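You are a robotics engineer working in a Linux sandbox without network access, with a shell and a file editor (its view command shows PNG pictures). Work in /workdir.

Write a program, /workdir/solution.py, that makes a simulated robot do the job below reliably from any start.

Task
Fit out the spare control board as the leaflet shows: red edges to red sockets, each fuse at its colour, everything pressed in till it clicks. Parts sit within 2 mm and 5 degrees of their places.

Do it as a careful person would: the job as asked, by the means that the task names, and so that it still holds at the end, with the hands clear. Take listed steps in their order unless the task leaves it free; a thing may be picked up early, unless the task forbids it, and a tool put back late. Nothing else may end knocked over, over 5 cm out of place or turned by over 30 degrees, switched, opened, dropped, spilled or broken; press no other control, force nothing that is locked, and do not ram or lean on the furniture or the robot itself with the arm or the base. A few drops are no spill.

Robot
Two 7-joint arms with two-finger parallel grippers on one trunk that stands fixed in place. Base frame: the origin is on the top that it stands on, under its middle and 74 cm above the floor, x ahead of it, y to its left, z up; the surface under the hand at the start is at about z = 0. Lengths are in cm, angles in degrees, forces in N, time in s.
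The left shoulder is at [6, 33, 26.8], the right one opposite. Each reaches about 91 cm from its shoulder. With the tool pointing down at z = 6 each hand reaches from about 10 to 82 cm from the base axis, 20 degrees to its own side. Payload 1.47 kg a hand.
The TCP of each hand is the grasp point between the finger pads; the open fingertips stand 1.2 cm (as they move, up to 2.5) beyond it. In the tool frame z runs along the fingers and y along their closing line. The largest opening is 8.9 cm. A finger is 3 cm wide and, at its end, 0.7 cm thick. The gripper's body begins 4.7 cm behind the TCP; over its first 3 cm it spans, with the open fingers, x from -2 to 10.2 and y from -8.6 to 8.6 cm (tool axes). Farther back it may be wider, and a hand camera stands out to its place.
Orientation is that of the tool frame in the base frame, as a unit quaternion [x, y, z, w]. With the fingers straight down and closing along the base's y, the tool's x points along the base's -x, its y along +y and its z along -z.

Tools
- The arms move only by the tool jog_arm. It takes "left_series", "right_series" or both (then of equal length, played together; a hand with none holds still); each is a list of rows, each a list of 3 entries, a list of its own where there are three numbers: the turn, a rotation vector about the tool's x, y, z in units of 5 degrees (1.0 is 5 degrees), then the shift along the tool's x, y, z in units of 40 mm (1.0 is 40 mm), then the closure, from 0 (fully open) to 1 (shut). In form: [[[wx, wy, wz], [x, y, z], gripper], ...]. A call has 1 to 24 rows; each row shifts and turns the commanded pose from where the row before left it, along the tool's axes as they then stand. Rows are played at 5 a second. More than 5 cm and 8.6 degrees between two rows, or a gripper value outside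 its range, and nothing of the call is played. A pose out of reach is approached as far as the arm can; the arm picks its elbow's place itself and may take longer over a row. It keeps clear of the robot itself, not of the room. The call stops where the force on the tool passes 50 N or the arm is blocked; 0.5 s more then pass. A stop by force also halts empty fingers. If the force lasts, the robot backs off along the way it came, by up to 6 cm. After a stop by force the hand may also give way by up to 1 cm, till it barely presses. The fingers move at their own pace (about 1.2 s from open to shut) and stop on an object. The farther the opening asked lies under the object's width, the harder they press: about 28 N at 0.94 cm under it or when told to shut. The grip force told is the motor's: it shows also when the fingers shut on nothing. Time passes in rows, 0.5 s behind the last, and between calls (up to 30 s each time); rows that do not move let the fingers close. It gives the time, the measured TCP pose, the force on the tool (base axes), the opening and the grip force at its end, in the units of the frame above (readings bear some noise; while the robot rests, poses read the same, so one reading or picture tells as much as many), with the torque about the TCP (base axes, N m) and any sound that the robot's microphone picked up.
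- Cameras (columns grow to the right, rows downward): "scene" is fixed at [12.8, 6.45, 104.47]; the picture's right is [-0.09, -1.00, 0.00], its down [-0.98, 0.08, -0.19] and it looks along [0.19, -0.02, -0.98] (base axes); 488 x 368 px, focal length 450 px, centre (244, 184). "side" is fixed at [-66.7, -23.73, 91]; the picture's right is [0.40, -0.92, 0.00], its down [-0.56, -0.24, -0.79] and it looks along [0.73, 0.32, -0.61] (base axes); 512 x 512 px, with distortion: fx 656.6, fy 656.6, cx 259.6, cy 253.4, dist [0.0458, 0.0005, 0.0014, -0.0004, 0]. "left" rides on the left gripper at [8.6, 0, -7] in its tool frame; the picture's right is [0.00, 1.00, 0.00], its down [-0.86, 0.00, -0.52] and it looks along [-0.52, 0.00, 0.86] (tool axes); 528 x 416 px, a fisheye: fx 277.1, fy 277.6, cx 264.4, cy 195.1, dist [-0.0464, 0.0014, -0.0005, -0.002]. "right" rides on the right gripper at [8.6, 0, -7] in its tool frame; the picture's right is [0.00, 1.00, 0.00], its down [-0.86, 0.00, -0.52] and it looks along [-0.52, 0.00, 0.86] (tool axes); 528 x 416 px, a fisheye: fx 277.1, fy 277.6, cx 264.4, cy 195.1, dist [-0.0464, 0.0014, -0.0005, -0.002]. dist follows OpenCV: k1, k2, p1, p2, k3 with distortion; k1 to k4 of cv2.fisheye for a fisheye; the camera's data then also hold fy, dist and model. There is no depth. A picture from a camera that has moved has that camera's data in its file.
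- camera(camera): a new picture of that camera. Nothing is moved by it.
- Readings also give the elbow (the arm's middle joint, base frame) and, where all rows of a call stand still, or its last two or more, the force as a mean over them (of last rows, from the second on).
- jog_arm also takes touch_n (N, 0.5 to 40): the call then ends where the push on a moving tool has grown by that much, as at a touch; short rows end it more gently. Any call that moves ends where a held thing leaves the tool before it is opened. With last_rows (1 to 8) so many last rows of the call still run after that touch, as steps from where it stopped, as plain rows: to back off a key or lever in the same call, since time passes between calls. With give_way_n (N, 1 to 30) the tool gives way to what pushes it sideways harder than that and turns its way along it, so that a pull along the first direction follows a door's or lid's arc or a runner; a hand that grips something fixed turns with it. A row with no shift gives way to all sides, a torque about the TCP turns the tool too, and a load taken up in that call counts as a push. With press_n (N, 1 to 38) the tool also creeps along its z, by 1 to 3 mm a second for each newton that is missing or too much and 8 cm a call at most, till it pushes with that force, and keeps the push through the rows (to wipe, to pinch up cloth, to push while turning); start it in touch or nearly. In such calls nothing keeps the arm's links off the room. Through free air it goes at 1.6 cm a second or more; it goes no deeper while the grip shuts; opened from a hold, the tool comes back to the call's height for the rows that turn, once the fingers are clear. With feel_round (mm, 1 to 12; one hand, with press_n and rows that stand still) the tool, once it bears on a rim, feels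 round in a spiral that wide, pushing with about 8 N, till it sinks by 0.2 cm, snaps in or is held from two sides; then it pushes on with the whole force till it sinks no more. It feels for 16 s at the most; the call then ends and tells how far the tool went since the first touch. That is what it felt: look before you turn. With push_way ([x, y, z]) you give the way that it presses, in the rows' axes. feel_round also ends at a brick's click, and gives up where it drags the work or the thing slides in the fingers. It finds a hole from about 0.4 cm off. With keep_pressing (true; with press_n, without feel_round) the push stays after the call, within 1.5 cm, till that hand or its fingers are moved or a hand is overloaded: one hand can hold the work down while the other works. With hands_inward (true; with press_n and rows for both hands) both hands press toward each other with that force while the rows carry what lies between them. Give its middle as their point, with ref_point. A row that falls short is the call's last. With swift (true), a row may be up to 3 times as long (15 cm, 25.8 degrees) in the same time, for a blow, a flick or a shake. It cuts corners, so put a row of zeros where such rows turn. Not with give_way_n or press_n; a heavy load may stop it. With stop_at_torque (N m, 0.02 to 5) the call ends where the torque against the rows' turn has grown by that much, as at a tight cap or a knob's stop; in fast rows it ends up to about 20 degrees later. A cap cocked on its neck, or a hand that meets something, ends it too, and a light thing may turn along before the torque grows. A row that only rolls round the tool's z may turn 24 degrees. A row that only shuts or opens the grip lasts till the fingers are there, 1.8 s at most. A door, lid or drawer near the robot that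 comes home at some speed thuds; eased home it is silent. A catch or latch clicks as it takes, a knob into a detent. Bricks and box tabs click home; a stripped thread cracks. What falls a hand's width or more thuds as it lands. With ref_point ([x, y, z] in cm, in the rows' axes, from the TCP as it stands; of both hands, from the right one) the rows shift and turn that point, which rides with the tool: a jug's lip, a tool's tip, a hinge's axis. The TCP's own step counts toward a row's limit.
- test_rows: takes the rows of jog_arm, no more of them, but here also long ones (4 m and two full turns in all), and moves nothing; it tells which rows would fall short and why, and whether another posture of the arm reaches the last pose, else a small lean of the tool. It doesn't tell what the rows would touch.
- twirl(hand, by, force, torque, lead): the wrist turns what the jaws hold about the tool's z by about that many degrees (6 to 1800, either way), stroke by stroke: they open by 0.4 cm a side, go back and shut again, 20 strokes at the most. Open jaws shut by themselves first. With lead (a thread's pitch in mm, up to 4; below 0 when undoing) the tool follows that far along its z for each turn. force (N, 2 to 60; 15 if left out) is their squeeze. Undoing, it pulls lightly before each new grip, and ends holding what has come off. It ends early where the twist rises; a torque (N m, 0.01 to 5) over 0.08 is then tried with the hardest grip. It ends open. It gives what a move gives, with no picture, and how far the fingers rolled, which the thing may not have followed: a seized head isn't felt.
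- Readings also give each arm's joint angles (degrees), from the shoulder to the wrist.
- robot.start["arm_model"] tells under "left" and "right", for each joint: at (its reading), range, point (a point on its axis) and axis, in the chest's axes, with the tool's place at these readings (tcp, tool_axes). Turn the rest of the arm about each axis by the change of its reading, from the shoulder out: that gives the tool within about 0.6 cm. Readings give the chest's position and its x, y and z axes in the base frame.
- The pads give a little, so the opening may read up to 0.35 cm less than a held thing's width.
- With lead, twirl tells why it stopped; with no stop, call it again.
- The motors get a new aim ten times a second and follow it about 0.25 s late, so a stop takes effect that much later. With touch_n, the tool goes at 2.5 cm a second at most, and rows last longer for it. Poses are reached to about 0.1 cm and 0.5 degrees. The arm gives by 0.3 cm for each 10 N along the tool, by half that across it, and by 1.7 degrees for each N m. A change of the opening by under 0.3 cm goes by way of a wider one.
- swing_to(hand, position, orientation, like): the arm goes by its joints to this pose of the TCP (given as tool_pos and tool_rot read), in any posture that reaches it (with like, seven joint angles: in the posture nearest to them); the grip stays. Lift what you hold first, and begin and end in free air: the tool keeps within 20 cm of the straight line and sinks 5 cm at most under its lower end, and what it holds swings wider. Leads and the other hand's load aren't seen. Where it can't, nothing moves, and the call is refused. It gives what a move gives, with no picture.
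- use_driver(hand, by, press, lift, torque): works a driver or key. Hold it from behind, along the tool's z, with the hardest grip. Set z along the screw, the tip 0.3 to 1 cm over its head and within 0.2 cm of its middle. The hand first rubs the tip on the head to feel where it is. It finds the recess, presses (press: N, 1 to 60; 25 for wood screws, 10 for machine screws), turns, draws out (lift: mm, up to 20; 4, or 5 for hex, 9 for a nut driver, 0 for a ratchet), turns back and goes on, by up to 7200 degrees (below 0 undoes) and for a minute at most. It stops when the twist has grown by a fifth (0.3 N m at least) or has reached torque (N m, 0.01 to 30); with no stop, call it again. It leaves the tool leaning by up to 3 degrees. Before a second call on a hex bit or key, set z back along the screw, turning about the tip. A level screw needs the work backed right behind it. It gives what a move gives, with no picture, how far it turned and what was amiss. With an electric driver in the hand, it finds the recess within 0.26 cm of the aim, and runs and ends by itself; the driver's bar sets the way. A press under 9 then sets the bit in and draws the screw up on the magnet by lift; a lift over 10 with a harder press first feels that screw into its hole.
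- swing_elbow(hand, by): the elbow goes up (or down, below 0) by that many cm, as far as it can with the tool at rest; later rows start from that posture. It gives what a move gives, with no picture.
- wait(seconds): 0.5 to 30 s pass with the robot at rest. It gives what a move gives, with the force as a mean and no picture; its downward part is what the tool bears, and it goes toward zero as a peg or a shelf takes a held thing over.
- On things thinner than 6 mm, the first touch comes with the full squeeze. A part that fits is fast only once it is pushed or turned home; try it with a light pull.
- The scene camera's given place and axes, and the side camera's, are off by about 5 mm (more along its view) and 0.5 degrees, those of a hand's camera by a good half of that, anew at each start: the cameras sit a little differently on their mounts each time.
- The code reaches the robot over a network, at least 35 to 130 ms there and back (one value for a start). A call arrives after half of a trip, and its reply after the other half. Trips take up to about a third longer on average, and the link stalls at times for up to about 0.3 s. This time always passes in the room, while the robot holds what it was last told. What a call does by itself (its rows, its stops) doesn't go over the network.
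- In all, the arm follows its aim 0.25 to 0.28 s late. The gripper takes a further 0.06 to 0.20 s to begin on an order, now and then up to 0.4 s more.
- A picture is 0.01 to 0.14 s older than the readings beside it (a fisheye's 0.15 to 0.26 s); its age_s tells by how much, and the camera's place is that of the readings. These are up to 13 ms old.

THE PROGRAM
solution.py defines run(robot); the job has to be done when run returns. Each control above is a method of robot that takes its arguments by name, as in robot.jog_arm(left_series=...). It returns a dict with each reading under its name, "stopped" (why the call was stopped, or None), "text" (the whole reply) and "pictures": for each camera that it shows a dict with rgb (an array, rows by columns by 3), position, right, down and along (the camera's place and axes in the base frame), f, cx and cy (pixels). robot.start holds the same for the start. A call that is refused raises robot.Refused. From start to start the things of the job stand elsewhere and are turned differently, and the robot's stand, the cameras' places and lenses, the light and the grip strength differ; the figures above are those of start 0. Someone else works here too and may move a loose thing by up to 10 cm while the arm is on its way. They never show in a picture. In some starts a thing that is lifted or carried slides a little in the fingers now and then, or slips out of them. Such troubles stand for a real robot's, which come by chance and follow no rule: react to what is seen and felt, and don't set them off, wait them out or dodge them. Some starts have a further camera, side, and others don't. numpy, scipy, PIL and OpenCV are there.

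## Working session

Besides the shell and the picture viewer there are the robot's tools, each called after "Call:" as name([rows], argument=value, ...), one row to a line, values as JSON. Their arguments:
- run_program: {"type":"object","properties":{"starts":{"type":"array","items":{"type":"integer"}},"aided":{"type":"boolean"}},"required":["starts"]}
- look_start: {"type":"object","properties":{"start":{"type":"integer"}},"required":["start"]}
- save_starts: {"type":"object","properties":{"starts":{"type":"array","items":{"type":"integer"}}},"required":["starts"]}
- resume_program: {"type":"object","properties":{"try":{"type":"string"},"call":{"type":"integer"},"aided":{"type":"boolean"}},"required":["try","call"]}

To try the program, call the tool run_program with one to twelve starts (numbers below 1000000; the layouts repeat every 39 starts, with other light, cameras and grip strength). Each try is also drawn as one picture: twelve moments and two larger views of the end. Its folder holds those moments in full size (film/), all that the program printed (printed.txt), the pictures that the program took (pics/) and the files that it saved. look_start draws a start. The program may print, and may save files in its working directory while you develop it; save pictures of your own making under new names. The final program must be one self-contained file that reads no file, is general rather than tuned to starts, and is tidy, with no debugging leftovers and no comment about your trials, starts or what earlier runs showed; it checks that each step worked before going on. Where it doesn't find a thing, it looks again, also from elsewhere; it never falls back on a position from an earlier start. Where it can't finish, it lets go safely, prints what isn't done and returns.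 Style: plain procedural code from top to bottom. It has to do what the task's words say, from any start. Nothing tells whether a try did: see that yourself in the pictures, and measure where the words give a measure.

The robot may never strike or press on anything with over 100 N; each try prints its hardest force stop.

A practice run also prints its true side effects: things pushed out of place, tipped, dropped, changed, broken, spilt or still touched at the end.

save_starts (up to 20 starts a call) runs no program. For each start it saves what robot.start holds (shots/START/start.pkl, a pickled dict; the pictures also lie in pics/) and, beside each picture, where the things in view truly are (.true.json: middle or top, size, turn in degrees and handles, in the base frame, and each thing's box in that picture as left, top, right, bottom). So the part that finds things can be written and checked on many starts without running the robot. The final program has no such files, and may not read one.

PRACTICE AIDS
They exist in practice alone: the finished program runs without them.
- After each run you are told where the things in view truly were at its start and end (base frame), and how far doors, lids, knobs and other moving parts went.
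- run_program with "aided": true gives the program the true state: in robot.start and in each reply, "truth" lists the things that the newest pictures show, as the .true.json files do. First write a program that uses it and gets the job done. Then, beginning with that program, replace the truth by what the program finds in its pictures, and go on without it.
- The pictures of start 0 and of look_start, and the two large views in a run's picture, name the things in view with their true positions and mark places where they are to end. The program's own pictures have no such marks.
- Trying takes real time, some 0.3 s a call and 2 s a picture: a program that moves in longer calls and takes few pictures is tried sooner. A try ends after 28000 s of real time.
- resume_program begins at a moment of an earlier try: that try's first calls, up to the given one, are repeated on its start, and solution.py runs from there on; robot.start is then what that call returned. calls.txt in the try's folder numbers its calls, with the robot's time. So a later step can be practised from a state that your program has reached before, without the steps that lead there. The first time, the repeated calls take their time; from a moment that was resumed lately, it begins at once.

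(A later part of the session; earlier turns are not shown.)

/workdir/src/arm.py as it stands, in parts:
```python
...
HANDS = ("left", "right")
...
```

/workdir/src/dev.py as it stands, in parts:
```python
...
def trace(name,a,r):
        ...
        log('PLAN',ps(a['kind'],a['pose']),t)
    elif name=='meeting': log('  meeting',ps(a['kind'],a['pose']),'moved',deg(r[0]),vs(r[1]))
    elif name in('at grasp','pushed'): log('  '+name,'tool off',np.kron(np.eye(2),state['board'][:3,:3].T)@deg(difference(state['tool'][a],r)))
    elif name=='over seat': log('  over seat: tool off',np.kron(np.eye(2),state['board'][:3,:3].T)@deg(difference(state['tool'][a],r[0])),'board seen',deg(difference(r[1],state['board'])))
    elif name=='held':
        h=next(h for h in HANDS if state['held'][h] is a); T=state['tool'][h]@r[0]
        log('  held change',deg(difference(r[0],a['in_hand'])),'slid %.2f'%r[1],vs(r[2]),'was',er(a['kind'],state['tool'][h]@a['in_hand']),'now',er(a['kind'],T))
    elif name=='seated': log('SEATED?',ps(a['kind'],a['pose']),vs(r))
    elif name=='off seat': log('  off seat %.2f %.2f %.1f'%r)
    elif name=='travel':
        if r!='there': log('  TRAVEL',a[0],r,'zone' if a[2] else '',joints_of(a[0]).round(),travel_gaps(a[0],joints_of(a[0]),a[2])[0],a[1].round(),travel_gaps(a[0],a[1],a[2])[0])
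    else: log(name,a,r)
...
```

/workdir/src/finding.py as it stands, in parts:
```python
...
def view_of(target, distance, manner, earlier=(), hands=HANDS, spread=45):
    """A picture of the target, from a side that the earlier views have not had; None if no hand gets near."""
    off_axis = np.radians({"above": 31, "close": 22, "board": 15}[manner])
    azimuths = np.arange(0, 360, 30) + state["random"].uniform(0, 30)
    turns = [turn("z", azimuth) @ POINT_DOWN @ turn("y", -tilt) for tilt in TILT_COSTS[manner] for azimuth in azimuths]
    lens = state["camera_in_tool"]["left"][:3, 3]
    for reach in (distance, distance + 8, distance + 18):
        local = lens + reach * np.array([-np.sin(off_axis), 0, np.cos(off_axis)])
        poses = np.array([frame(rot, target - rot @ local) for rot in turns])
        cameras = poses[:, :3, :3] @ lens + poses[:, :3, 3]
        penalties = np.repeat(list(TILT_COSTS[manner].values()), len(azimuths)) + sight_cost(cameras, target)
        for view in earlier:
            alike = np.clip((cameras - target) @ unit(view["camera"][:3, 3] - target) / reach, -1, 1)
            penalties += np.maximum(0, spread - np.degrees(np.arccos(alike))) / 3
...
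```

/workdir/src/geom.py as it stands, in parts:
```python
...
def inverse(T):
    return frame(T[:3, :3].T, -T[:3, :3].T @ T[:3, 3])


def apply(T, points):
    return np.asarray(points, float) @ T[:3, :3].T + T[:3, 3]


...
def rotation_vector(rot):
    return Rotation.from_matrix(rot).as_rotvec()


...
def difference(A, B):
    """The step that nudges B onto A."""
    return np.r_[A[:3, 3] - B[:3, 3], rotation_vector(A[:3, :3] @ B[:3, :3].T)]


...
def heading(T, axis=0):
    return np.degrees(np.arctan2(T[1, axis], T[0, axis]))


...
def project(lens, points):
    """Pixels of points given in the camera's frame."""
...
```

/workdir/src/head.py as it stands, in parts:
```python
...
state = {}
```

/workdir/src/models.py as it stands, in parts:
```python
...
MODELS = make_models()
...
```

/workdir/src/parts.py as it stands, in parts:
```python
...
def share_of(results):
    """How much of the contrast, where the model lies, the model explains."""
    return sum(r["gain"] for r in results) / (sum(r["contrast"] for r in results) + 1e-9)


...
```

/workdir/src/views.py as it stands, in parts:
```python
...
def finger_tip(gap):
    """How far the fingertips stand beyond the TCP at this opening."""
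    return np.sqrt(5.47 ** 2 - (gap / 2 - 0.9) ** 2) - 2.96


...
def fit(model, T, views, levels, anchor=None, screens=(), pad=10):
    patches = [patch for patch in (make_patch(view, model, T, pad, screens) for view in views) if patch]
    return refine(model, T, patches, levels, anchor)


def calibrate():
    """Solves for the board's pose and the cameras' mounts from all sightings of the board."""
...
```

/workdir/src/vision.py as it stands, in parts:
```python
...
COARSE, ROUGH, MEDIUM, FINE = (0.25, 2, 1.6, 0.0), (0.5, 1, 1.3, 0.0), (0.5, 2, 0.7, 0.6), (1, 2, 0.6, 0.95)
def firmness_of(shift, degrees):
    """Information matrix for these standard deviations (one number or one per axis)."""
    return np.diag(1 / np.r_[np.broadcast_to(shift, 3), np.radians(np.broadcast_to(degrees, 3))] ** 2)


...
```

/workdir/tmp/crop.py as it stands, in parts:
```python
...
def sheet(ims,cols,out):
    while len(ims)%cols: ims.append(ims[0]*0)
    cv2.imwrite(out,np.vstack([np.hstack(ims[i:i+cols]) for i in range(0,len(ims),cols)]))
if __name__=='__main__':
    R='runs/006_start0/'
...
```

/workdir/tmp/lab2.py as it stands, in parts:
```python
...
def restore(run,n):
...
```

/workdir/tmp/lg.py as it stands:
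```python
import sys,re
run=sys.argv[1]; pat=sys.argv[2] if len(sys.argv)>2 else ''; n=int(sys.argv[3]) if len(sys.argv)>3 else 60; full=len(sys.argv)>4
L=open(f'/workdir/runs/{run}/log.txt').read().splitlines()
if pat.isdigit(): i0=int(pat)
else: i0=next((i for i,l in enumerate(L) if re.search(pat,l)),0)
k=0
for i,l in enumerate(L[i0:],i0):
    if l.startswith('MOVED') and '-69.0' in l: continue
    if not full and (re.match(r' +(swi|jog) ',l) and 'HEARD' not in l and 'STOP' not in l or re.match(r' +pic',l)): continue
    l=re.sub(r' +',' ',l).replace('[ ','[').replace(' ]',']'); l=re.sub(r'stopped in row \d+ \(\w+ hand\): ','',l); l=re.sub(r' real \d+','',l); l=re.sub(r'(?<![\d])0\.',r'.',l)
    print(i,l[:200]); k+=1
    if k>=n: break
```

```bash
cd /workdir; python tmp/lg.py 021_start36 748 16 | cut -c1-170; python tmp/cp.py 021_start36:126 021_start36:127 021_start36:130 021_start36:133; cat tmp/cp.py
```

```text
750  identify at [-.8 -7.8 .68] [4.6 . .2 . .6 . .4 . .1] radio module [-1.23 -7.71 .94] up [-. -.42 .91] [err -8,-13,-3 tilt 25/24] sh .84 fi .60 hue .69 lead .80 g 425 
751  refit radio module [-1.24 -7.7 .98] up [-. -.42 .91] [err -10,-11,0 tilt 25/24] moved [.02 -. .04 -.1 -.03 -.07] sh .84 fi .60 hue .69 lead .80 g 428 GOOD
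752 PLAN radio module [-1.24 -7.7 .98] up [-. -.42 .91] [err -10,-11,0 tilt 25/24] FIT left cost 3.29 grip 0,0 bite .29 tip [. -.17 .82] lean -20 -> 5 to [1.7 -2.6 1.8]
758  refit radio module [-.97 -7.55 .99] up [-. -.4 .92] [err 18,4,2 tilt 24/24] moved [-.1 -.29 . 1.06 .99 -.31] sh .96 fi .90 hue .75 lead .63 g 1503 GOOD
761  refit radio module [-.97 -7.55 1.01] up [.01 -.41 .91] [err 18,3,3 tilt 24/24] moved [.01 -. .02 -.18 -.76 1.03] sh .97 fi .93 hue .65 lead .58 g 1858 GOOD
763  at grasp tool off [.02 -.03 -.03 -.36 .07 .25]
775  identify at [-.8 -7.8 .68] [5. . .1 .1 .2 . .6 . .] radio module [-1.19 -7.53 .78] up [.02 -.11 .99] [err -18,-9,10 tilt 7/1] sh .86 fi .62 hue .69 lead .82 g 792 GO
776  refit radio module [-1.18 -7.54 .78] up [.01 -.11 .99] [err -18,-10,11 tilt 6/1] moved [-.02 -. .01 -.13 .78 .16] sh .85 fi .63 hue .69 lead .82 g 785 GOOD
777 PLAN radio module [-1.18 -7.54 .78] up [.01 -.11 .99] [err -18,-10,11 tilt 6/1] FIT right cost 2.69 grip 0,0 bite .26 tip [. .09 .85] lean -1 -> 5 to [1.7 -2.6 1.8]
783  refit radio module [-1.1 -7.46 .79] up [. -.1 1.] [err -9,-2,11 tilt 6/1] moved [-.01 -.11 .01 -.13 .63 -.75] sh .93 fi .74 hue .74 lead .86 g 296 GOOD
786  refit radio module [-1.1 -7.48 .79] up [-. -.09 1.] [err -9,-4,11 tilt 5/1] moved [-.02 .01 -. .29 .34 -.45] sh .92 fi .70 hue .74 lead .87 g 363 GOOD
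788  at grasp tool off [.06 .02 -.07 .18 -.06 -.35]
799  identify at [-.8 -7.8 .68] [4.8 . .1 . .4 . .9 . .] radio module [-.86 -7.52 .79] up [-. -.06 1.] [err -6,-1,11 tilt 3/1] sh .90 fi .78 hue .76 lead .92 g 744 GOOD
800  refit radio module [-.87 -7.53 .74] up [-. -.02 1.] [err -7,-2,6 tilt 1/1] moved [-.02 .03 -.05 1.28 1.61 .3] sh .90 fi .74 hue .76 lead .92 g 750 GOOD
805  refit radio module [-.83 -7.51 .72] up [-.01 -.02 1.] [err -4,1,4 tilt 1/1] moved [-.01 -.04 -.02 -.03 .06 -.23] sh .93 fi .85 hue .68 lead .85 g 1167 GOOD
806 PLAN radio module [-.83 -7.51 .72] up [-.01 -.02 1.] [err -4,1,4 tilt 1/1] FIT right cost 2.70 grip 0,0 bite .27 tip [. .37 .79] lean -5 -> -4 to [1.7 -2.6 1.8]
# cp.py run:n[:kind] ... : crop round a part (or the fingertips) with the scenery's outline
exec(open('/workdir/tmp/lab2.py').read())
ims=[]; R=int(os.environ.get('R',80))
for a in sys.argv[1:]:
    run,n,*k=a.split(':'); n=int(n); v=restore(run,n)
    p=apply(v['tool'],[0,0,3.0])
    if k: p=apply(state['board'],[float(x) for x in k[0].split(',')])
    c=np.clip(project(v['lens'],apply(inverse(v['camera']),p)).astype(int),R,[528-R,416-R])
    im=cv2.imread(pics(run)[n-1])[c[1]-R:c[1]+R,c[0]-R:c[0]+R]
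    im=cv2.resize(im,(400,400),interpolation=cv2.INTER_CUBIC); cv2.putText(im,run[9:]+':'+str(n),(5,20),0,.7,(0,0,255),2); ims.append(im)
sheet(ims,3)
```

View /workdir/tmp/a.png

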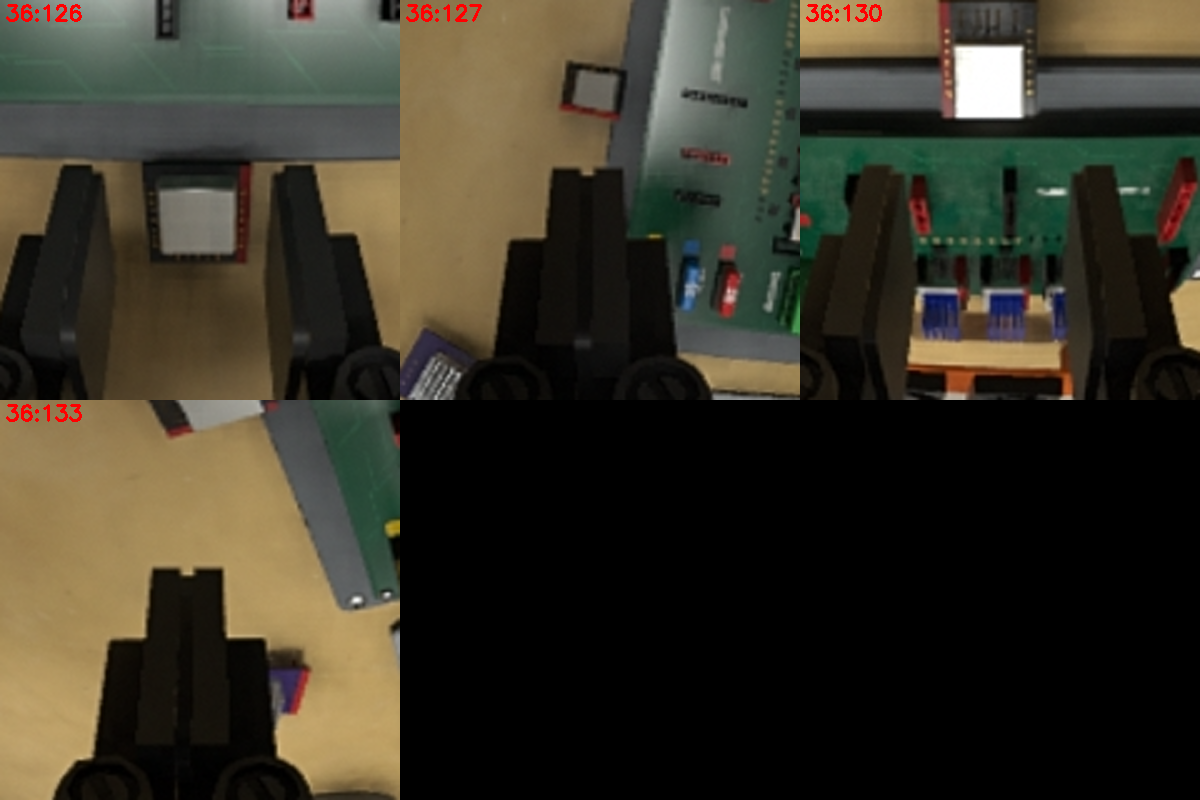

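```bash
cd /workdir; cat > tmp/g1.py <<'EOF'
exec(open('/workdir/tmp/lab2.py').read())
ims=[]
for s in (2,5,7,12,14,19,28,36):
    run=f'021_start{s}'; V={h:[] for h in HANDS}
    for n in range(1,16):
        v=restore(run,n)
        if v['gap']<0.1: V[v['name']].append(v)
    restore(run,25); out=''
    for h in HANDS:
        v=V[h][0]; cam=state['camera_in_tool'][h]@state['mount'][h]
        ys=np.arange(-2,2.001,0.02); zs=np.arange(-2,1.5,0.02)
        pts=np.stack(np.meshgrid([1.5],ys,finger_tip(0)+zs,indexing='ij'),-1)[0].transpose(1,0,2)
        px=project(v['lens'],apply(inverse(cam),pts)).astype(np.float32)
        st=np.array([cv2.remap(w['rgb'].sum(2),px[...,0],px[...,1],cv2.INTER_LINEAR) for w in V[h]])
        im=np.percentile(st,70,axis=0); ims.append(cv2.cvtColor(np.clip(im[::-1]*130,0,255).astype(np.uint8),cv2.COLOR_GRAY2BGR))
        cv2.line(ims[-1],(100,0),(100,30),(0,0,255)); cv2.line(ims[-1],(0,74),(30,74),(0,0,255))
        lo,hi=np.percentile(im,[8,80]); dark=np.clip((hi*0.7+lo*0.3-im)/(0.4*(hi-lo)),0,1)
        rows=(zs>-0.9)&(zs<-0.5); y0=(dark[rows]*ys).sum()/dark[rows].sum(); w=dark[rows].sum(1).mean()*0.02
        cols=np.abs(np.abs(ys-y0)-0.33)<0.15; z0=dark[zs>-0.6][:,cols].sum(0).mean()*0.02-0.6
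        out+=f' {h} n{len(st)} y {y0:.2f} w {w:.2f} z {z0:.2f} mount {np.r_[state["mount"][h][:3,3],np.degrees(rotation_vector(state["mount"][h][:3,:3]))].round(2)}'
    print(s,re.sub(' +',' ',out))
sheet(ims,4)
EOF
python tmp/g1.py
```

```text
2  left n8 y 0.07 w 1.26 z 0.06 mount [-0.54 -0.11 -0.73 -0.82 0.14 -0.17] right n7 y -0.12 w 1.23 z -0.17 mount [ 0.03 0.25 -0.53 -0.3 -0.07 0.32]
5  left n7 y -0.01 w 1.27 z -0.09 mount [ 0.22 -0.14 -0.23 -0.12 -0.09 -0.03] right n8 y 0.01 w 1.25 z -0.06 mount [ 0.03 -0.06 0.12 0.05 0.18 -0.04]
7  left n11 y -0.00 w 1.24 z -0.16 mount [ 0.09 -0.02 0.29 -0.36 0.11 -0.04] right n4 y 0.05 w 1.21 z -0.24 mount [ 0.17 -0.18 0.29 0.08 0.04 0.01]
12  left n11 y -0.01 w 1.23 z -0.13 mount [-0. 0.18 -0.15 -0.1 -0.03 0.08] right n3 y 0.02 w 1.24 z 0.31 mount [ 0. -0.2 -0.02 -0.1 0.09 -0.04]
14  left n7 y 0.01 w 1.23 z -0.21 mount [-0.01 0.11 -0.11 -0.33 0.05 0.09] right n8 y -0.01 w 1.23 z -0.26 mount [-0.04 0.15 0.4 -0.36 0.11 -0.01]
19  left n7 y 0.03 w 1.16 z -0.35 mount [ 0.15 0.07 -0.42 0.58 -0.08 -0.03] right n8 y -0.00 w 1.24 z -0.10 mount [-0.01 -0.25 -0.11 -0.17 0.13 -0.08]
28  left n7 y -0.02 w 1.23 z -0.10 mount [-0.16 -0.02 -0.23 -0.17 0.01 0.06] right n8 y -0.07 w 1.22 z -0.13 mount [ 0.04 -0.32 -0.6 0.12 -0.03 -0.08]
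36  left n7 y -0.26 w 1.21 z -0.29 mount [-0.1 0.04 -0.15 0.07 0.84 0.32] right n8 y 0.05 w 1.22 z -0.27 mount [ 0.09 -0.06 0.33 -0.27 -0.01 0.1 ]
```

View /workdir/tmp/a.png

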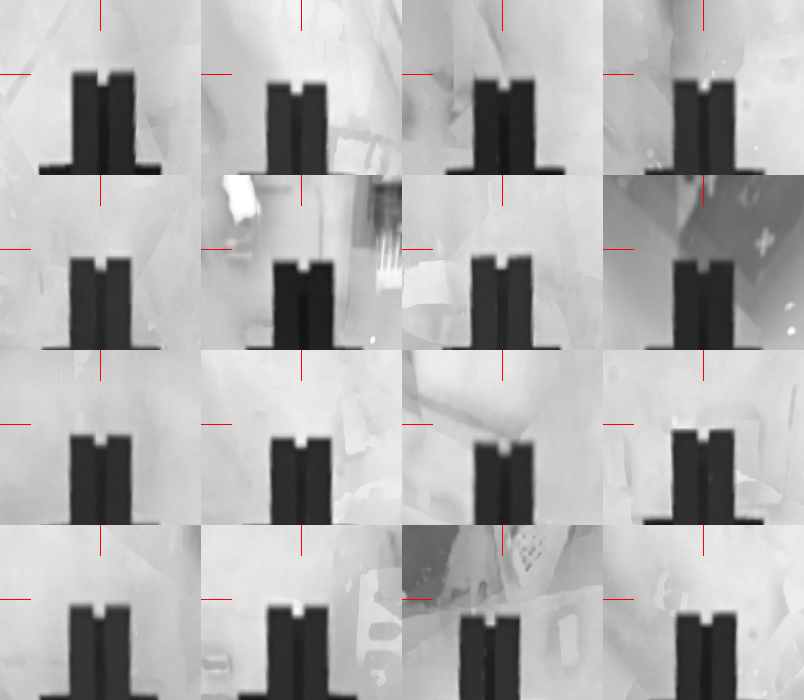

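```bash
cd /workdir; cat > tmp/g2.py <<'EOF'
exec(open('/workdir/tmp/lab2.py').read())
dg=lambda d:np.r_[d[:3],np.degrees(d[3:])]
for s in map(int,sys.argv[1:]):
    run=f'021_start{s}'; V=[]
    for n in range(1,16):
        v=restore(run,n)
        if v['gap']<0.1 and state.get('board') is not None and np.linalg.norm(v['camera'][:3,3]-state['board'][:3,3])<24: V.append((n,v))
    restore(run,25); state['sightings']={h:[] for h in HANDS}; B=state['board']
    for n,v in V:
        v['camera']=v['nominal']@state['mount'][v['name']]
        T,res,H=fit(MODELS['board'],B,[v],[(ROUGH,5),(MEDIUM,4),(FINE,5)],(B,firmness_of(0.3,0.5)),())
        print(s,n,v['name'][0],'cam',apply(inverse(B),v['camera'][:3,3]).round(),'yaw %.0f lean %.0f'%(heading(inverse(B)@v['tool']),np.degrees(np.arccos(-v['tool'][2,2]))),'res',(np.kron(np.eye(2),B[:3,:3].T)@dg(difference(T,B))).round(2),'sh %.2f'%share_of(res))
EOF
python tmp/g2.py 36 2 5
```

```text
36 3 l cam [-2. -4. 16.] yaw -116 lean 0 res [ 0.08 -0.05  0.01 -0.19  0.83  0.19] sh 0.12
36 4 l cam [ 2.  4. 16.] yaw 69 lean 0 res [-0.22  0.06 -0.01  0.49 -1.1   0.2 ] sh 0.07
36 5 l cam [ 8. -1. 15.] yaw -11 lean 15 res [-0.03  0.15 -0.   -0.69 -0.59  0.32] sh 0.39
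36 9 r cam [-4. -1. 16.] yaw -160 lean 0 res [-0.11 -0.01  0.02 -0.03 -0.09  0.01] sh 0.12
36 10 r cam [ 4. -1. 16.] yaw -7 lean 0 res [-0.13 -0.04  0.    0.06 -0.26 -0.02] sh 0.09
36 11 r cam [-3.  7. 14.] yaw 116 lean 15 res [-0.08 -0.03 -0.    0.2  -0.06 -0.01] sh 0.38
2 5 l cam [ 4.  0. 17.] yaw 4 lean 0 res [ 0.15  0.    0.07 -0.05  0.79  0.16] sh 0.14
2 6 l cam [-2.  7. 15.] yaw 99 lean 15 res [ 0.06  0.01 -0.04  0.54 -0.05  0.42] sh 0.03
2 7 l cam [-8.  1. 15.] yaw 169 lean 15 res [-0.13  0.11  0.01 -0.27 -0.73  0.17] sh 0.36
2 11 r cam [-4.  1. 17.] yaw 170 lean 0 res [ 0.03  0.06 -0.08 -0.16  0.14  0.04] sh 0.14
2 12 r cam [ 1.  8. 15.] yaw 83 lean 15 res [-0.    0.02 -0.04  0.01  0.04 -0.04] sh 0.32
2 13 r cam [ 3. -2. 17.] yaw -34 lean 0 res [-0.01  0.07 -0.04 -0.3  -0.07  0.03] sh -0.03
5 3 l cam [ 4.  0. 16.] yaw 4 lean 0 res [ 0.01  0.02  0.03  0.12  0.25 -0.12] sh 0.14
5 4 l cam [-4. -0. 16.] yaw -172 lean 0 res [-0.03  0.03  0.02 -0.17 -0.26 -0.13] sh 0.18
5 5 l cam [-2.  7. 15.] yaw 109 lean 15 res [-0.   -0.1  -0.07  0.92  0.08  0.18] sh 0.01
5 9 r cam [-4. -1. 16.] yaw -160 lean 0 res [ 0.   -0.02  0.01 -0.15 -0.05 -0.03] sh 0.07
5 10 r cam [-3.  7. 14.] yaw 113 lean 15 res [ 0.02 -0.    0.   -0.04 -0.01 -0.  ] sh 0.36
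5 11 r cam [ 4.  2. 16.] yaw 26 lean 0 res [ 0.02  0.01  0.02  0.01 -0.04  0.03] sh -0.00
5 15 r cam [ 3.  4. 16.] yaw 91 lean 28 res [ 0.02 -0.04 -0.    0.   -0.08  0.05] sh 0.39
```

```bash
cd /workdir; sed -n 95,238p src/vision.py
```

```text
    gloss = np.where(facing > 0.6, 0.5, 0.07) + 0.6 * (np.ptp(albedo, axis=1) < 0.1 * albedo.max(1)) * albedo[:, 0]
    spread = (0.4 ** 2 * albedo[:, :, None] * albedo[:, None, :] + (gloss ** 2)[:, None, None]
              + 0.06 ** 2 * np.eye(3))
    return expected, 0.06 ** 2 * np.linalg.inv(spread)


def compare(model, T, patch, level, slopes=True):
    """Draws the model into the patch in the best fitting colours and tells how well that matches.

    Gives the cost with and without the model, and the normal equations for a nudge about the model's origin.
    """
    scale, density, sigma, sharpen = level
    view = patch["view"]
    image, usable, screen = patch_layer(patch, scale, density)
    height, width = usable.shape
    depth, number, along, origin = cast(model, T, view, patch["window"], scale * density)
    hit = (number >= 0) & (depth < screen + 0.1)
    if hit.sum() < 6:
        return None
    shrink = lambda a: cv2.resize(a.astype(np.float32), (width, height), interpolation=cv2.INTER_AREA)
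    hidden = cv2.dilate(shrink((number >= 0) & ~hit), np.ones((3, 3), np.uint8))
    mask = (usable * (hidden < 0.1))[..., None]
    boxes, direction = number[hit], along[:, hit].T
    entry = (np.where(direction > 0, model["lo"][boxes], model["hi"][boxes]) - origin) / (direction + 1e-12)
    axis = entry.argmax(1)
    faces = 2 * axis + (direction[np.arange(len(axis)), axis] < 0)
    groups, members = np.unique(model["material"][boxes] * 6 + faces, return_inverse=True)
    count = len(groups)
    label = np.full(hit.shape, count)
    label[hit] = members
    rows, columns = np.nonzero(hit)
    cover = np.bincount(((rows // density) * width + columns // density) * count + members,
                        minlength=height * width * count).reshape(height, width, count)
    cover = cover.astype(np.float32) / density ** 2
    if "ground" in patch and not sharpen:
        behind = shrink(patch["ground"])
    else:
        outside = (cv2.dilate(shrink(number >= 0), np.ones((3, 3), np.uint8)) < 0.05) * usable + 1e-5
        outside = np.dstack([image * outside[..., None], outside]).astype(np.float32)
        behind = blur(outside, 2.0) + 0.02 * cv2.blur(outside, (21, 21))
        behind = behind[..., :3] / behind[..., 3:]

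    def filtered(layers, own):
        layers = blur(blur(layers, own) * mask if own else layers * mask, sigma)
        return (layers - sharpen * blur(layers, 2.0)).reshape(height * width, -1)

    lens_blur = 0.62 * scale
    empty = 1 - blur(cover.sum(2), lens_blur)[..., None]
    target, basis = filtered(image - empty * behind, 0), filtered(cover, lens_blur)
    expected, firmness = colour_priors(model, T, groups, view["up"])
    firmness = firmness * (0.5 * (basis ** 2).sum(0) + 0.02)[:, None, None]
    prior = np.zeros((count, 3, count, 3))
    prior[np.arange(count), :, np.arange(count), :] = firmness
    prior = prior.reshape(3 * count, 3 * count)
    tolerance = 0.22 * (1 - 0.65 * sharpen)
    weight = np.ones((height * width, 1), np.float32)
    for _ in range(2):
        system = np.kron(basis.T @ (basis * weight), np.eye(3)) + prior
        colours = np.linalg.solve(system, (basis.T @ (target * weight)).ravel() + prior @ expected.ravel())
        residual = target - basis @ colours.reshape(-1, 3).astype(np.float32)
        squared = (residual ** 2).sum(1, keepdims=True) / tolerance ** 2
        weight = 1 / np.sqrt(1 + squared)
    off = colours - expected.ravel()
    plain = 2 * np.sqrt(1 + (filtered(image - behind, 0) ** 2).sum(1) / tolerance ** 2) - 2
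    misfit, odd_colours = 2 * np.sqrt(1 + squared[:, 0]) - 2, off @ prior @ off / tolerance ** 2
    own = empty.ravel() < 0.97
    materials = (cover * mask).reshape(-1, count) @ np.eye(len(model["names"]), dtype=np.float32)[groups // 6]
    result = {"cost": float(misfit.sum() + odd_colours), "plain": float(plain.sum()), "contrast": float(plain[own].sum()),
              "gain": float((plain - misfit)[own].sum() - odd_colours), "area": float(materials.sum()),
              "tints": materials.T ** 2 @ np.c_[tint_of(image).reshape(-1, 2), np.ones(len(own))] / scale ** 2,
              "colours": colours.reshape(-1, 3), "groups": groups, "residual": residual, "cover": cover,
              "behind": behind, "weight": weight, "mask": mask}
    if not slopes:
        return result

    palette = np.vstack([colours.reshape(-1, 3), np.zeros(3)]).astype(np.float32)
    to_camera = inverse(view["camera"]) @ T
    change = np.zeros((height * width, 18), np.float32)
    for axis, (down, right) in enumerate(((0, 1), (1, 0))):
        rows, columns = np.nonzero(label[down:, right:] != label[:label.shape[0] - down, :label.shape[1] - right])
        pair = (rows, columns), (rows + down, columns + right)
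        shades = [palette[label[at]] + (label[at] == count)[:, None] * behind[at[0] // density, at[1] // density]
                  for at in pair]
        second = depth[pair[1]] < depth[pair[0]]
        at = rows + down * second, columns + right * second
        point = origin + along[:, at[0], at[1]].T * depth[at][:, None]
        local = apply(to_camera, point)
        moved = project(view["lens"], local[:, None] + 0.01 * np.vstack([np.zeros(3), view["camera"][:3, :3]]))
        flow = (moved[:, 1:, axis] - moved[:, :1, axis]) * (100 * scale)
        flow = np.hstack([flow, np.cross(point @ T[:3, :3].T, flow)])
        values = ((shades[0] - shades[1])[:, :, None] * flow[:, None, :] / (2 * density)).reshape(-1, 18)
        for at in pair:
            np.add.at(change, (at[0] // density) * width + at[1] // density, values.astype(np.float32))
    J = filtered(change.reshape(height, width, 18), lens_blur).reshape(-1, 3, 6)
    weighted = (J * weight[:, :, None]).reshape(-1, 6)
    coupling = (basis.T @ weighted.reshape(-1, 18)).reshape(3 * count, 6)
    result["H"] = (weighted.T @ J.reshape(-1, 6) - coupling.T @ np.linalg.solve(system, coupling)) / tolerance ** 2
    result["J"] = J
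    result["g"] = weighted.T @ residual.ravel() / tolerance ** 2
    return result


# Levels of detail: picture scale, rays per pixel and side, extra blur, and how much of the smooth part is dropped.
COARSE, ROUGH, MEDIUM, FINE = (0.25, 2, 1.6, 0.0), (0.5, 1, 1.3, 0.0), (0.5, 2, 0.7, 0.6), (1, 2, 0.6, 0.95)


def firmness_of(shift, degrees):
    """Information matrix for these standard deviations (one number or one per axis)."""
    return np.diag(1 / np.r_[np.broadcast_to(shift, 3), np.radians(np.broadcast_to(degrees, 3))] ** 2)


def in_axes(information, T):
    """An information matrix that was given in the axes of T, in the outer axes."""
    turned = np.kron(np.eye(2), T[:3, :3])
    return turned @ information @ turned.T


def refine(model, T, patches, levels, anchor=None):
    """Gauss-Newton on the pose. anchor is (pose, information): what is known beforehand.

    Gives the pose, the last comparison of each patch, and the information about the pose.
    """
    known, information = anchor or (T, np.zeros((6, 6)))
    results, H = [], np.zeros((6, 6))
    for level, rounds in levels:
        best, least, step = T, np.inf, np.zeros(6)
        for _ in range(rounds):
            trial = [r for r in (compare(model, T, patch, level) for patch in patches) if r]
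            if not trial:
                return best, results, H
            off = difference(known, T)
            cost = sum(r["cost"] for r in trial) + off @ information @ off
            if cost > 1.02 * least:
                step = 0.35 * step
            else:
                best, least, results, H = T, cost, trial, sum(r["H"] for r in trial)
                to_middle = np.eye(6)
                to_middle[:3, 3:] = np.cross(T[:3, :3] @ middle_of(model), np.eye(3))
                damping = to_middle.T @ firmness_of(0.8, 25) @ to_middle
                step = 1.3 * np.linalg.solve(H + information + damping, sum(r["g"] for r in trial) + information @ off)
            T = nudged(best, step)
            if step @ H @ step < 0.0003 * sum(r["plain"] for r in results):
                break
    return T, results, H
```

```bash
cd /workdir; cat > tmp/g3.py <<'EOF'
exec(open('/workdir/tmp/lab2.py').read())
dg=lambda d:np.r_[d[:3],np.degrees(d[3:])]
def tipoff(h,V):
    v=V[0]; cam=state['camera_in_tool'][h]@state['mount'][h]
    ys=np.arange(-2,2.001,0.02); zs=np.arange(-2,1.5,0.02)
    pts=np.stack(np.meshgrid([1.5],ys,finger_tip(0)+zs,indexing='ij'),-1)[0].transpose(1,0,2)
    px=project(v['lens'],apply(inverse(cam),pts)).astype(np.float32)
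    im=np.percentile([cv2.remap(w['rgb'].sum(2),px[...,0],px[...,1],cv2.INTER_LINEAR) for w in V],70,axis=0)
    lo,hi=np.percentile(im,[8,80]); dark=np.clip((hi*0.7+lo*0.3-im)/(0.4*(hi-lo)),0,1)
    rows=(zs>-0.9)&(zs<-0.5); y0=(dark[rows]*ys).sum()/dark[rows].sum()
    cols=np.abs(np.abs(ys-y0)-0.33)<0.15; z0=dark[(zs>-0.6)&(zs<.4)][:,cols].sum(0).mean()*0.02-0.6
    return '%.2f %.2f'%(y0,z0)
def sight(view,levels,anch,k=1):
    view['camera']=view['nominal']@state['mount'][view['name']]
    T,results,H=fit(MODELS['board'],state['board'],[view],levels,(state['board'],anch),())
    ray = T[:3, 3] - view["camera"][:3, 3]; distance = np.linalg.norm(ray)
    spread = (np.linalg.inv(H * 0.02*k + firmness_of(5, 20)) + np.linalg.inv(firmness_of(0.002 * distance, np.array([0.025, 0.025, 0.008]) * distance))/k)
    spread[:3, :3] += np.outer(ray, ray) * (0.0004 * distance) ** 2
    state["sightings"][view["name"]].append((view["nominal"], inverse(view["camera"]) @ T, np.linalg.inv(spread)))
    return T
if __name__=='__main__':
  for s in map(int,sys.argv[1:]):
    run=f'021_start{s}'; V=[]; A={h:[] for h in HANDS}
    for n in range(1,16):
        v=restore(run,n)
        if v['gap']<0.1: A[v['name']].append(v)
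        if v['gap']<0.1 and state.get('board') is not None and np.linalg.norm(v['camera'][:3,3]-state['board'][:3,3])<24: V.append(v)
    restore(run,25)
    show=lambda:print(s,re.sub(' +',' ',' | '.join(f"{h[0]} {dg(difference(state['mount'][h],np.eye(4))).round(2)} tip {tipoff(h,A[h])}" for h in HANDS)),state['board'][:3,3].round(2),'%.2f'%heading(state['board']))
    show()
    for it in range(3):
        state['sightings']={h:[] for h in HANDS}
        Ts=[sight(v,[(MEDIUM,3),(FINE,6)],firmness_of(0.3,1.5),4) for v in V]
        calibrate()
    show()
    print('    tilt res',[np.round(np.degrees(np.linalg.norm(difference(T,state['board'])[3:5])),1).item() for T in Ts])
EOF
python tmp/g3.py 36 2 5 7 19 28
```

```text
36 l [-0.1 0.04 -0.15 0.07 0.84 0.32] tip -0.26 -0.30 | r [ 0.09 -0.06 0.33 -0.27 -0.01 0.1 ] tip 0.05 -0.27 [34.35 16.63  0.02] -135.04
36 l [ 0.27 -0.14 -0.17 -0.51 0.17 0.03] tip -0.01 -0.21 | r [ 0.06 -0.1 0.33 -0.35 0.05 0.07] tip 0.03 -0.22 [34.4  16.69 -0.01] -134.97
    tilt res [0.1, 0.2, 0.0, 0.0, 0.0, 0.1]
2 l [-0.54 -0.11 -0.73 -0.82 0.14 -0.17] tip 0.07 0.06 | r [ 0.03 0.25 -0.53 -0.3 -0.07 0.32] tip -0.12 -0.17 [30.83 13.16  0.01] -135.17
2 l [-0.58 0.16 -0.49 -0.07 0.09 -0.06] tip -0.01 -0.08 | r [ 0.02 0.21 -0.53 -0.39 -0.04 0.31] tip -0.12 -0.12 [30.86 13.12 -0.02] -135.13
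    tilt res [0.1, 0.1, 0.0, 0.1, 0.0, 0.2]
5 l [ 0.22 -0.14 -0.23 -0.12 -0.09 -0.03] tip -0.01 -0.09 | r [ 0.03 -0.06 0.12 0.05 0.18 -0.04] tip 0.01 -0.09 [34.31 16.71  0.01] -134.90
5 l [ 0.14 -0.08 -0.13 0.1 0.15 -0.05] tip -0.03 -0.11 | r [ 0.03 -0.05 0.06 0.06 0.19 -0.06] tip 0.01 -0.11 [34.32 16.7  -0.  ] -134.88
    tilt res [0.0, 0.0, 0.1, 0.1, 0.0, 0.1, 0.1]
7 l [ 0.09 -0.02 0.29 -0.36 0.11 -0.04] tip -0.00 -0.16 | r [ 0.17 -0.18 0.29 0.08 0.04 0.01] tip 0.05 -0.24 [27.49 21.11  0.02] -89.83
7 l [ 0.1 0.07 0.4 -0.08 0.11 -0.07] tip 0.01 -0.19 | r [ 0.18 -0.2 0.3 0.06 -0.01 0.03] tip 0.05 -0.21 [27.51 21.12  0.  ] -89.88
    tilt res [0.1, 0.0, 0.1, 0.0, 0.0, 0.1]
19 l [ 0.15 0.07 -0.42 0.58 -0.08 -0.03] tip 0.03 -0.35 | r [-0.01 -0.25 -0.11 -0.17 0.13 -0.08] tip -0.00 -0.10 [32.5  16.15  0.03] -89.75
19 l [ 0.13 -0.29 -0.44 -0.33 -0.23 -0.18] tip -0.01 -0.08 | r [ 0.04 -0.27 -0.1 -0.23 -0.01 0.12] tip 0.01 -0.08 [32.46 16.1   0.01] -89.99
    tilt res [0.1, 0.1, 0.2, 0.2, 0.1, 0.1]
28 l [-0.16 -0.02 -0.23 -0.17 0.01 0.06] tip -0.02 -0.10 | r [ 0.04 -0.32 -0.6 0.12 -0.03 -0.08] tip -0.07 -0.13 [32.48 16.06 -0.02] -90.21
28 l [-0.18 -0.05 -0.22 -0.25 0.08 0.05] tip -0.02 -0.08 | r [ 0.04 -0.36 -0.59 0.04 -0.02 -0.13] tip -0.07 -0.10 [32.49 16.06 -0.04] -90.16
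    tilt res [0.1, 0.0, 0.1, 0.0, 0.0, 0.1]
```

```bash
cd /workdir; c(){ python tmp/lg.py $@ | sed -E 's/ (sh|fi|hue|lead|g) -?[0-9.]+//g; s/moved \[[^]]*\]//' | cut -c1-${W:-150}; }; n=$(grep -n MOVED runs/021_start2/log.txt | grep -v -- -69.0 | head -1 | cut -d: -f1); c 021_start2 $((n-9)) 10 f; n=$(grep -n MOVED runs/021_start7/log.txt | grep -v -- -69.0| head -1 | cut -d: -f1); c 021_start7 $((n-7)) 8 f; echo; W=230 c 021_start2 283 22 f | tail -15; echo; W=230 c 021_start2 463 12
```

```text
417  pic 79 right
418  TRAVEL right refused [44. -36. -25. 170. -58. 25. -115.] [10.93 2.4 4.1] [12. -10. 11. 169. 10. 1. -5.] [3.95 1.34 4.09]
419  TRAVEL right refused [44. -36. -25. 170. -58. 25. -115.] [10.93 2.4 4.1] [12. -10. 12. 169. 11. 1. -5.] [3.95 1.35 4.09]
420  TRAVEL right refused [44. -36. -25. 170. -58. 25. -115.] [10.93 2.4 4.1] [26. -10. -11. 168. -21. 2. 17.] [3.95 1.35 4.09]
421  TRAVEL right refused [44. -36. -25. 170. -58. 25. -115.] [10.93 2.4 4.1] [25. -10. -9. 169. -19. 2. 16.] [3.95 1.34 4.09]
422  swi r t 608.2 [27.7 18.85 14.78] lean 14 gap .0 F [.0, .0, -.7] dq 0
423  swi r t 609.9 [34.67 1.94 15.35] lean 17 gap .0 F [1.2, .6, .1] dq 0
424  swi r t 611.6 [17.59 30.23 24.85] lean 20 gap .0 F [.7, .5, .8] dq 0
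425 MOVED leaflet ([53.3, -3.6, 13.3], -135.0) ([53.4, -3.8, 13.3], -134.0)
426  pic 80 right
442  at grasp tool off [-.01 .01 -.06 -.11 -.2 -.05]
443  jog l t 528.9 [14. 8.2 3.11] lean 1 gap 1.94 F [-2.4, 2.5, 4.4]
444  jog l t 531.5 [14.01 8.25 8.] lean 1 gap 1.94 F [.1, .0, .5]
445  swi l t 532.6 [13.66 8.53 12.52] lean 2 gap 1.94 F [-.2, .2, -.3] dq 0
446  swi l t 537.8 [10.89 3.11 11.1] lean 63 gap 1.94 F [.0, -.6, -.8] dq 2
447  swi l t 538.6 [10.88 3.03 10.32] lean 63 gap 1.94 F [.1, .3, .4] dq 2
448 MOVED module holder ([30.5, .2, .7], -88.0) ([30.6, .2, .7], -88.0)
449  pic 83 left

290  jog l t 420.5 [-28.24 -11.44 4.38] lean 15 gap 2.29 F [.3, -.3, .9]
291  pic 61 left
292  refit axis driver [-29.97 -12.3 .99] up [.02 -1. -.02] [err 4,7,-1 tilt 91/105]  GOOD
293  jog l t 422.8 [-28.27 -11.43 3.35] lean 14 gap 2.29 F [.4, .4, -1.0]
294  at grasp tool off [-.04 -.01 -.09 -.04 -.16 .05]
295  jog l t 424.0 [-28.28 -11.44 3.44] lean 14 gap 1.51 F [1.0, .8, 1.1]
296  jog l t 426.6 [-28.28 -11.55 8.39] lean 14 gap 1.51 F [.3, -.3, -1.0]
297  swi l t 427.8 [-28.17 -12.5 12.6] lean 13 gap 1.51 F [.6, -.7, .6] dq 2
298  swi l t 430.7 [-14.11 -15.99 7.95] lean 37 gap 1.51 F [.0, .4, .0] dq 3
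299  swi l t 433.5 [-2.45 -10.25 15.49] lean 80 gap 1.51 F [.7, -.6, .6] dq 3
300  swi l t 434.6 [-2.04 -10.08 8.1] lean 82 gap 1.51 F [.6, .7, 1.5] dq 0
301  pic 62 left
302  held change [.11 .02 -.02 1.21 -12.24 .74] slid .17 GOOD was [err -8,-3,2 tilt 32/43] now [err 12,-3,3 tilt 41/43]
303  jog r t 437.0 [22.59 26.86 33.82] lean 0 gap 2.37 F [-.4, .1, .8]
304  swi r t 439.5 [9.99 -3.29 20.71] lean 44 gap 2.37 F [1.6, .1, .4] dq 0

463 PLAN axis driver [-19.23 11.64 .72] up [-.98 .01 -.18] [err -3,7,6 tilt 100/100] HAND left cost 4.01 grip 0,1 bite .47 tip [.3 . -.24] lean -6 | right cost .60 grip 1,1 bite .63 tip [.64 . 1.57] lean 
470  refit axis driver [-19.28 11.62 .73] up [-.99 -. -.16] [err -8,6,6 tilt 99/100]  GOOD
473  refit axis driver [-19.27 11.64 .71] up [-.99 -. -.15] [err -8,7,5 tilt 99/100]  GOOD
475  at grasp tool off [-.01 .05 -.05 -.06 -.17 .07]
480  held change [.07 .03 -. .11 -.9 -.11] slid .03 GOOD was [err -14,3,-1 tilt 63/64] now [err -20,7,-2 tilt 62/64]
482  TRAVEL right refused [22. -35. . 130. . 85. 160.] [20.82 4.35 4.09] [158. 2. -60. 166. 76. -56. -46.] [16.07 1.64 2.35]
487  held change [-.02 . . .04 .75 .28] slid .01 GOOD was [err -6,17,4 tilt 99/101] now [err -6,15,3 tilt 99/101]
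489  jog l t 702.2 [-25.95 -19.46 3.16] lean 7 gap 2.04 F [-.4, .1, -1.0] STOP touch
492 PLAN axis driver [-24.82 -20.61 .8] up [-.99 -. -.15] [err -6,9,-172 tilt 99/101] HAND left cost 3.32 grip 0,1 bite .48 tip [.52 . -.26] lean -6 | right cost .90 grip 1,1 bite .58 tip [.73 . 1.7] lean
497  refit axis driver [-24.76 -20.63 .74] up [-.99 -. -.16] [err 0,7,2 tilt 99/100]  GOOD
500  refit axis driver [-24.74 -20.62 .76] up [-.99 . -.15] [err 2,8,4 tilt 99/100]  GOOD
502  at grasp tool off [-.02 -.07 -.11 .18 -.1 .08]
```

```bash
cd /workdir; cat > tmp/c.sh <<'EOF'
python /workdir/tmp/lg.py $@ | grep -v "refit.*GOOD" | grep -v -E "identify|over seat|REFUSED" | sed -E 's/ (fi|lead|g) -?[0-9.]+//g; s/ up \[[^]]*\]//; s/tool off//; s/ jog / /; s/ cost / /g; s/it sank and bears again, or is held from two sides/sank/' | cut -c1-${W:-170}
EOF
chmod +x tmp/c.sh; tmp/c.sh 021_start2 305 4; echo;  tmp/c.sh 021_start36 340 19; echo; tmp/c.sh 021_start36 623 18 | tail -9; echo; tmp/c.sh 021_start7 61 9
```

```text
307  meeting axis driver [.93 -9.44 8.93] [err -1,0,12 tilt 42/43] moved [.14 .08 .11 1.07 -1. -.35] sh .85 hue .94 GOOD
310  meeting axis driver [.92 -9.43 8.93] [err -2,0,12 tilt 43/43] moved [.02 .01 .01 .35 -.36 -.13] sh .86 hue .94 GOOD
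312  at grasp  [1.93 1.59 2.42 -.21 -2.32 .72]
321  held change [.01 .01 -.01 .77 -.25 .17] slid .01 sh .92 hue .94 GOOD was [err 10,-4,-9 tilt 91/93] now [err 10,-4,-9 tilt 91/93]

340 PLAN red fuse [-17.54 3.42 .13] [err 23,5,-171 tilt 90/93] HAND left 5.03 grip 1,0 bite .24 tip [. -.04 -.59] lean -2 | right .89 grip 1,1 bite .52 tip [.22 . 1.3] le
350  at grasp  [-.01 -.03 -.06 -.07 -.07 -.18]
356  held change [-.15 -.05 . .35 4.73 -.14] slid .09 sh .29 hue .94 bad was [err -5,1,6 tilt 43/43] now [err 5,-10,13 tilt 47/43]
362  held change [-.04 -.01 . .05 1.44 .01] slid .00 sh .56 hue .94 GOOD was [err -13,0,2 tilt 90/90] now [err -17,1,-1 tilt 92/90]
364  l t 466.7 [-17.13 4.64 2.58] lean 4 gap 1.91 F [-.3, .0, .1] STOP touch
367 PLAN red fuse [-18.84 4.57 .2] [err -15,-14,-154 tilt 90/90] HAND left 4.56 grip 1,0 bite .35 tip [. -.1 -.51] lean 0 | right 1.01 grip 1,1 bite .50 tip [.4 . 1.32] l
377  at grasp  [.03 -.06 .02 .05 .22 .28]
383  held change [-.18 -.05 -. .34 7.56 -.42] slid .09 sh .13 hue .85 bad was [err -1,4,5 tilt 41/41] now [err 16,14,13 tilt 48/41]
389  held change [-.02 -.03 -. .12 .88 -.05] slid .03 sh .70 hue .94 GOOD was [err 2,-7,-1 tilt 91/90] now [err 0,-10,-2 tilt 92/90]
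391  l t 499.5 [-18.45 6.96 2.63] lean 0 gap 1.92 F [.0, -.1, .8] STOP touch
394 PLAN red fuse [-17.57 5.79 .19] [err 14,-19,-145 tilt 91/90] HAND left 4.34 grip 1,0 bite .34 tip [. -.12 -.51] lean 0 | right .94 grip 1,1 bite .51 tip [.42 . 1.32] 
404  at grasp  [.08 -.02 .03 .16 .4 .21]
410  held change [-.15 -.06 -. .14 1.4 .05] slid .09 sh .48 hue .94 bad was [err 0,-1,-8 tilt 40/40] now [err 11,-1,4 tilt 41/40]

646  meeting terminal block [-.49 -8.82 10.17] [err 26,4,9 tilt 54/51] moved [-.09 -.01 .01 -.85 .03 -.56] sh .29 hue .95 bad
649  meeting terminal block [-.43 -8.88 10.19] [err 32,-2,11 tilt 54/51] moved [-.09 -.01 .01 -.55 -.04 -.09] sh .26 hue .95 bad
651  at grasp  [.12 .04 -.06 -.1 .14 .29]
664  held change [-. .02 -.05 .59 2.1 -.04] slid .06 sh .39 hue .95 bad was [err 16,3,18 tilt 0/4] now [err 12,0,22 tilt 2/4]
668  held change [-. . -.03 .14 -.21 -.08] slid .01 sh .25 hue .95 bad was [err 18,-7,20 tilt 0/3] now [err 19,-7,23 tilt 1/3]
675  held change [-. -.02 .09 .38 2.45 -.67] slid .03 sh .76 hue .95 GOOD was [err 16,12,27 tilt 0/3] now [err 13,8,17 tilt 2/3]
677  r t 876.0 [19.81 13.49 4.56] lean 5 gap 1.3 F [.2, .2, .9] STOP touch
678  r t 877.0 [19.82 13.49 4.56] lean 5 gap 1.3 F [-.4, -.7, .7] STOP touch
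684 PLAN terminal block [19.61 13. 1.39] [err 19,14,25 tilt 0/0] FIT right .66 grip 1,1 bite .92 tip [-.02 . 1.38] lean -5 -> -5 to [6.3 2.7 1.57]

61 PLAN axis driver [3.86 -8.05 1.03] [err -3,6,-5 tilt 0/0] FIT right 1.13 grip 1,0 bite .85 tip [. -.22 1.35] lean 0 -> 0 to [-5.7 2.5 1.8]
73  at grasp  [-.03 -.05 -.05 .13 .27 .14]
80  held change [.09 .03 -.01 .5 .94 .09] slid .15 sh .27 hue .94 bad was [err -6,14,-4 tilt 0/1] now [err -11,7,-3 tilt 1/1]
86  held change [.06 .02 . .53 -.2 -.09] slid .03 sh .74 hue .94 GOOD was [err -4,-10,5 tilt 0/0] now [err -5,-3,5 tilt 1/0]
88  r t 128.2 [36.31 10.69 3.82] lean 1 gap 1.06 F [.3, -.3, .1] STOP touch
94 PLAN axis driver [36.47 10.57 1.11] [err 3,-4,3 tilt 0/0] FIT right .71 grip 1,0 bite .85 tip [. .29 1.35] lean 0 -> 0 to [-5.7 2.5 1.8]
```

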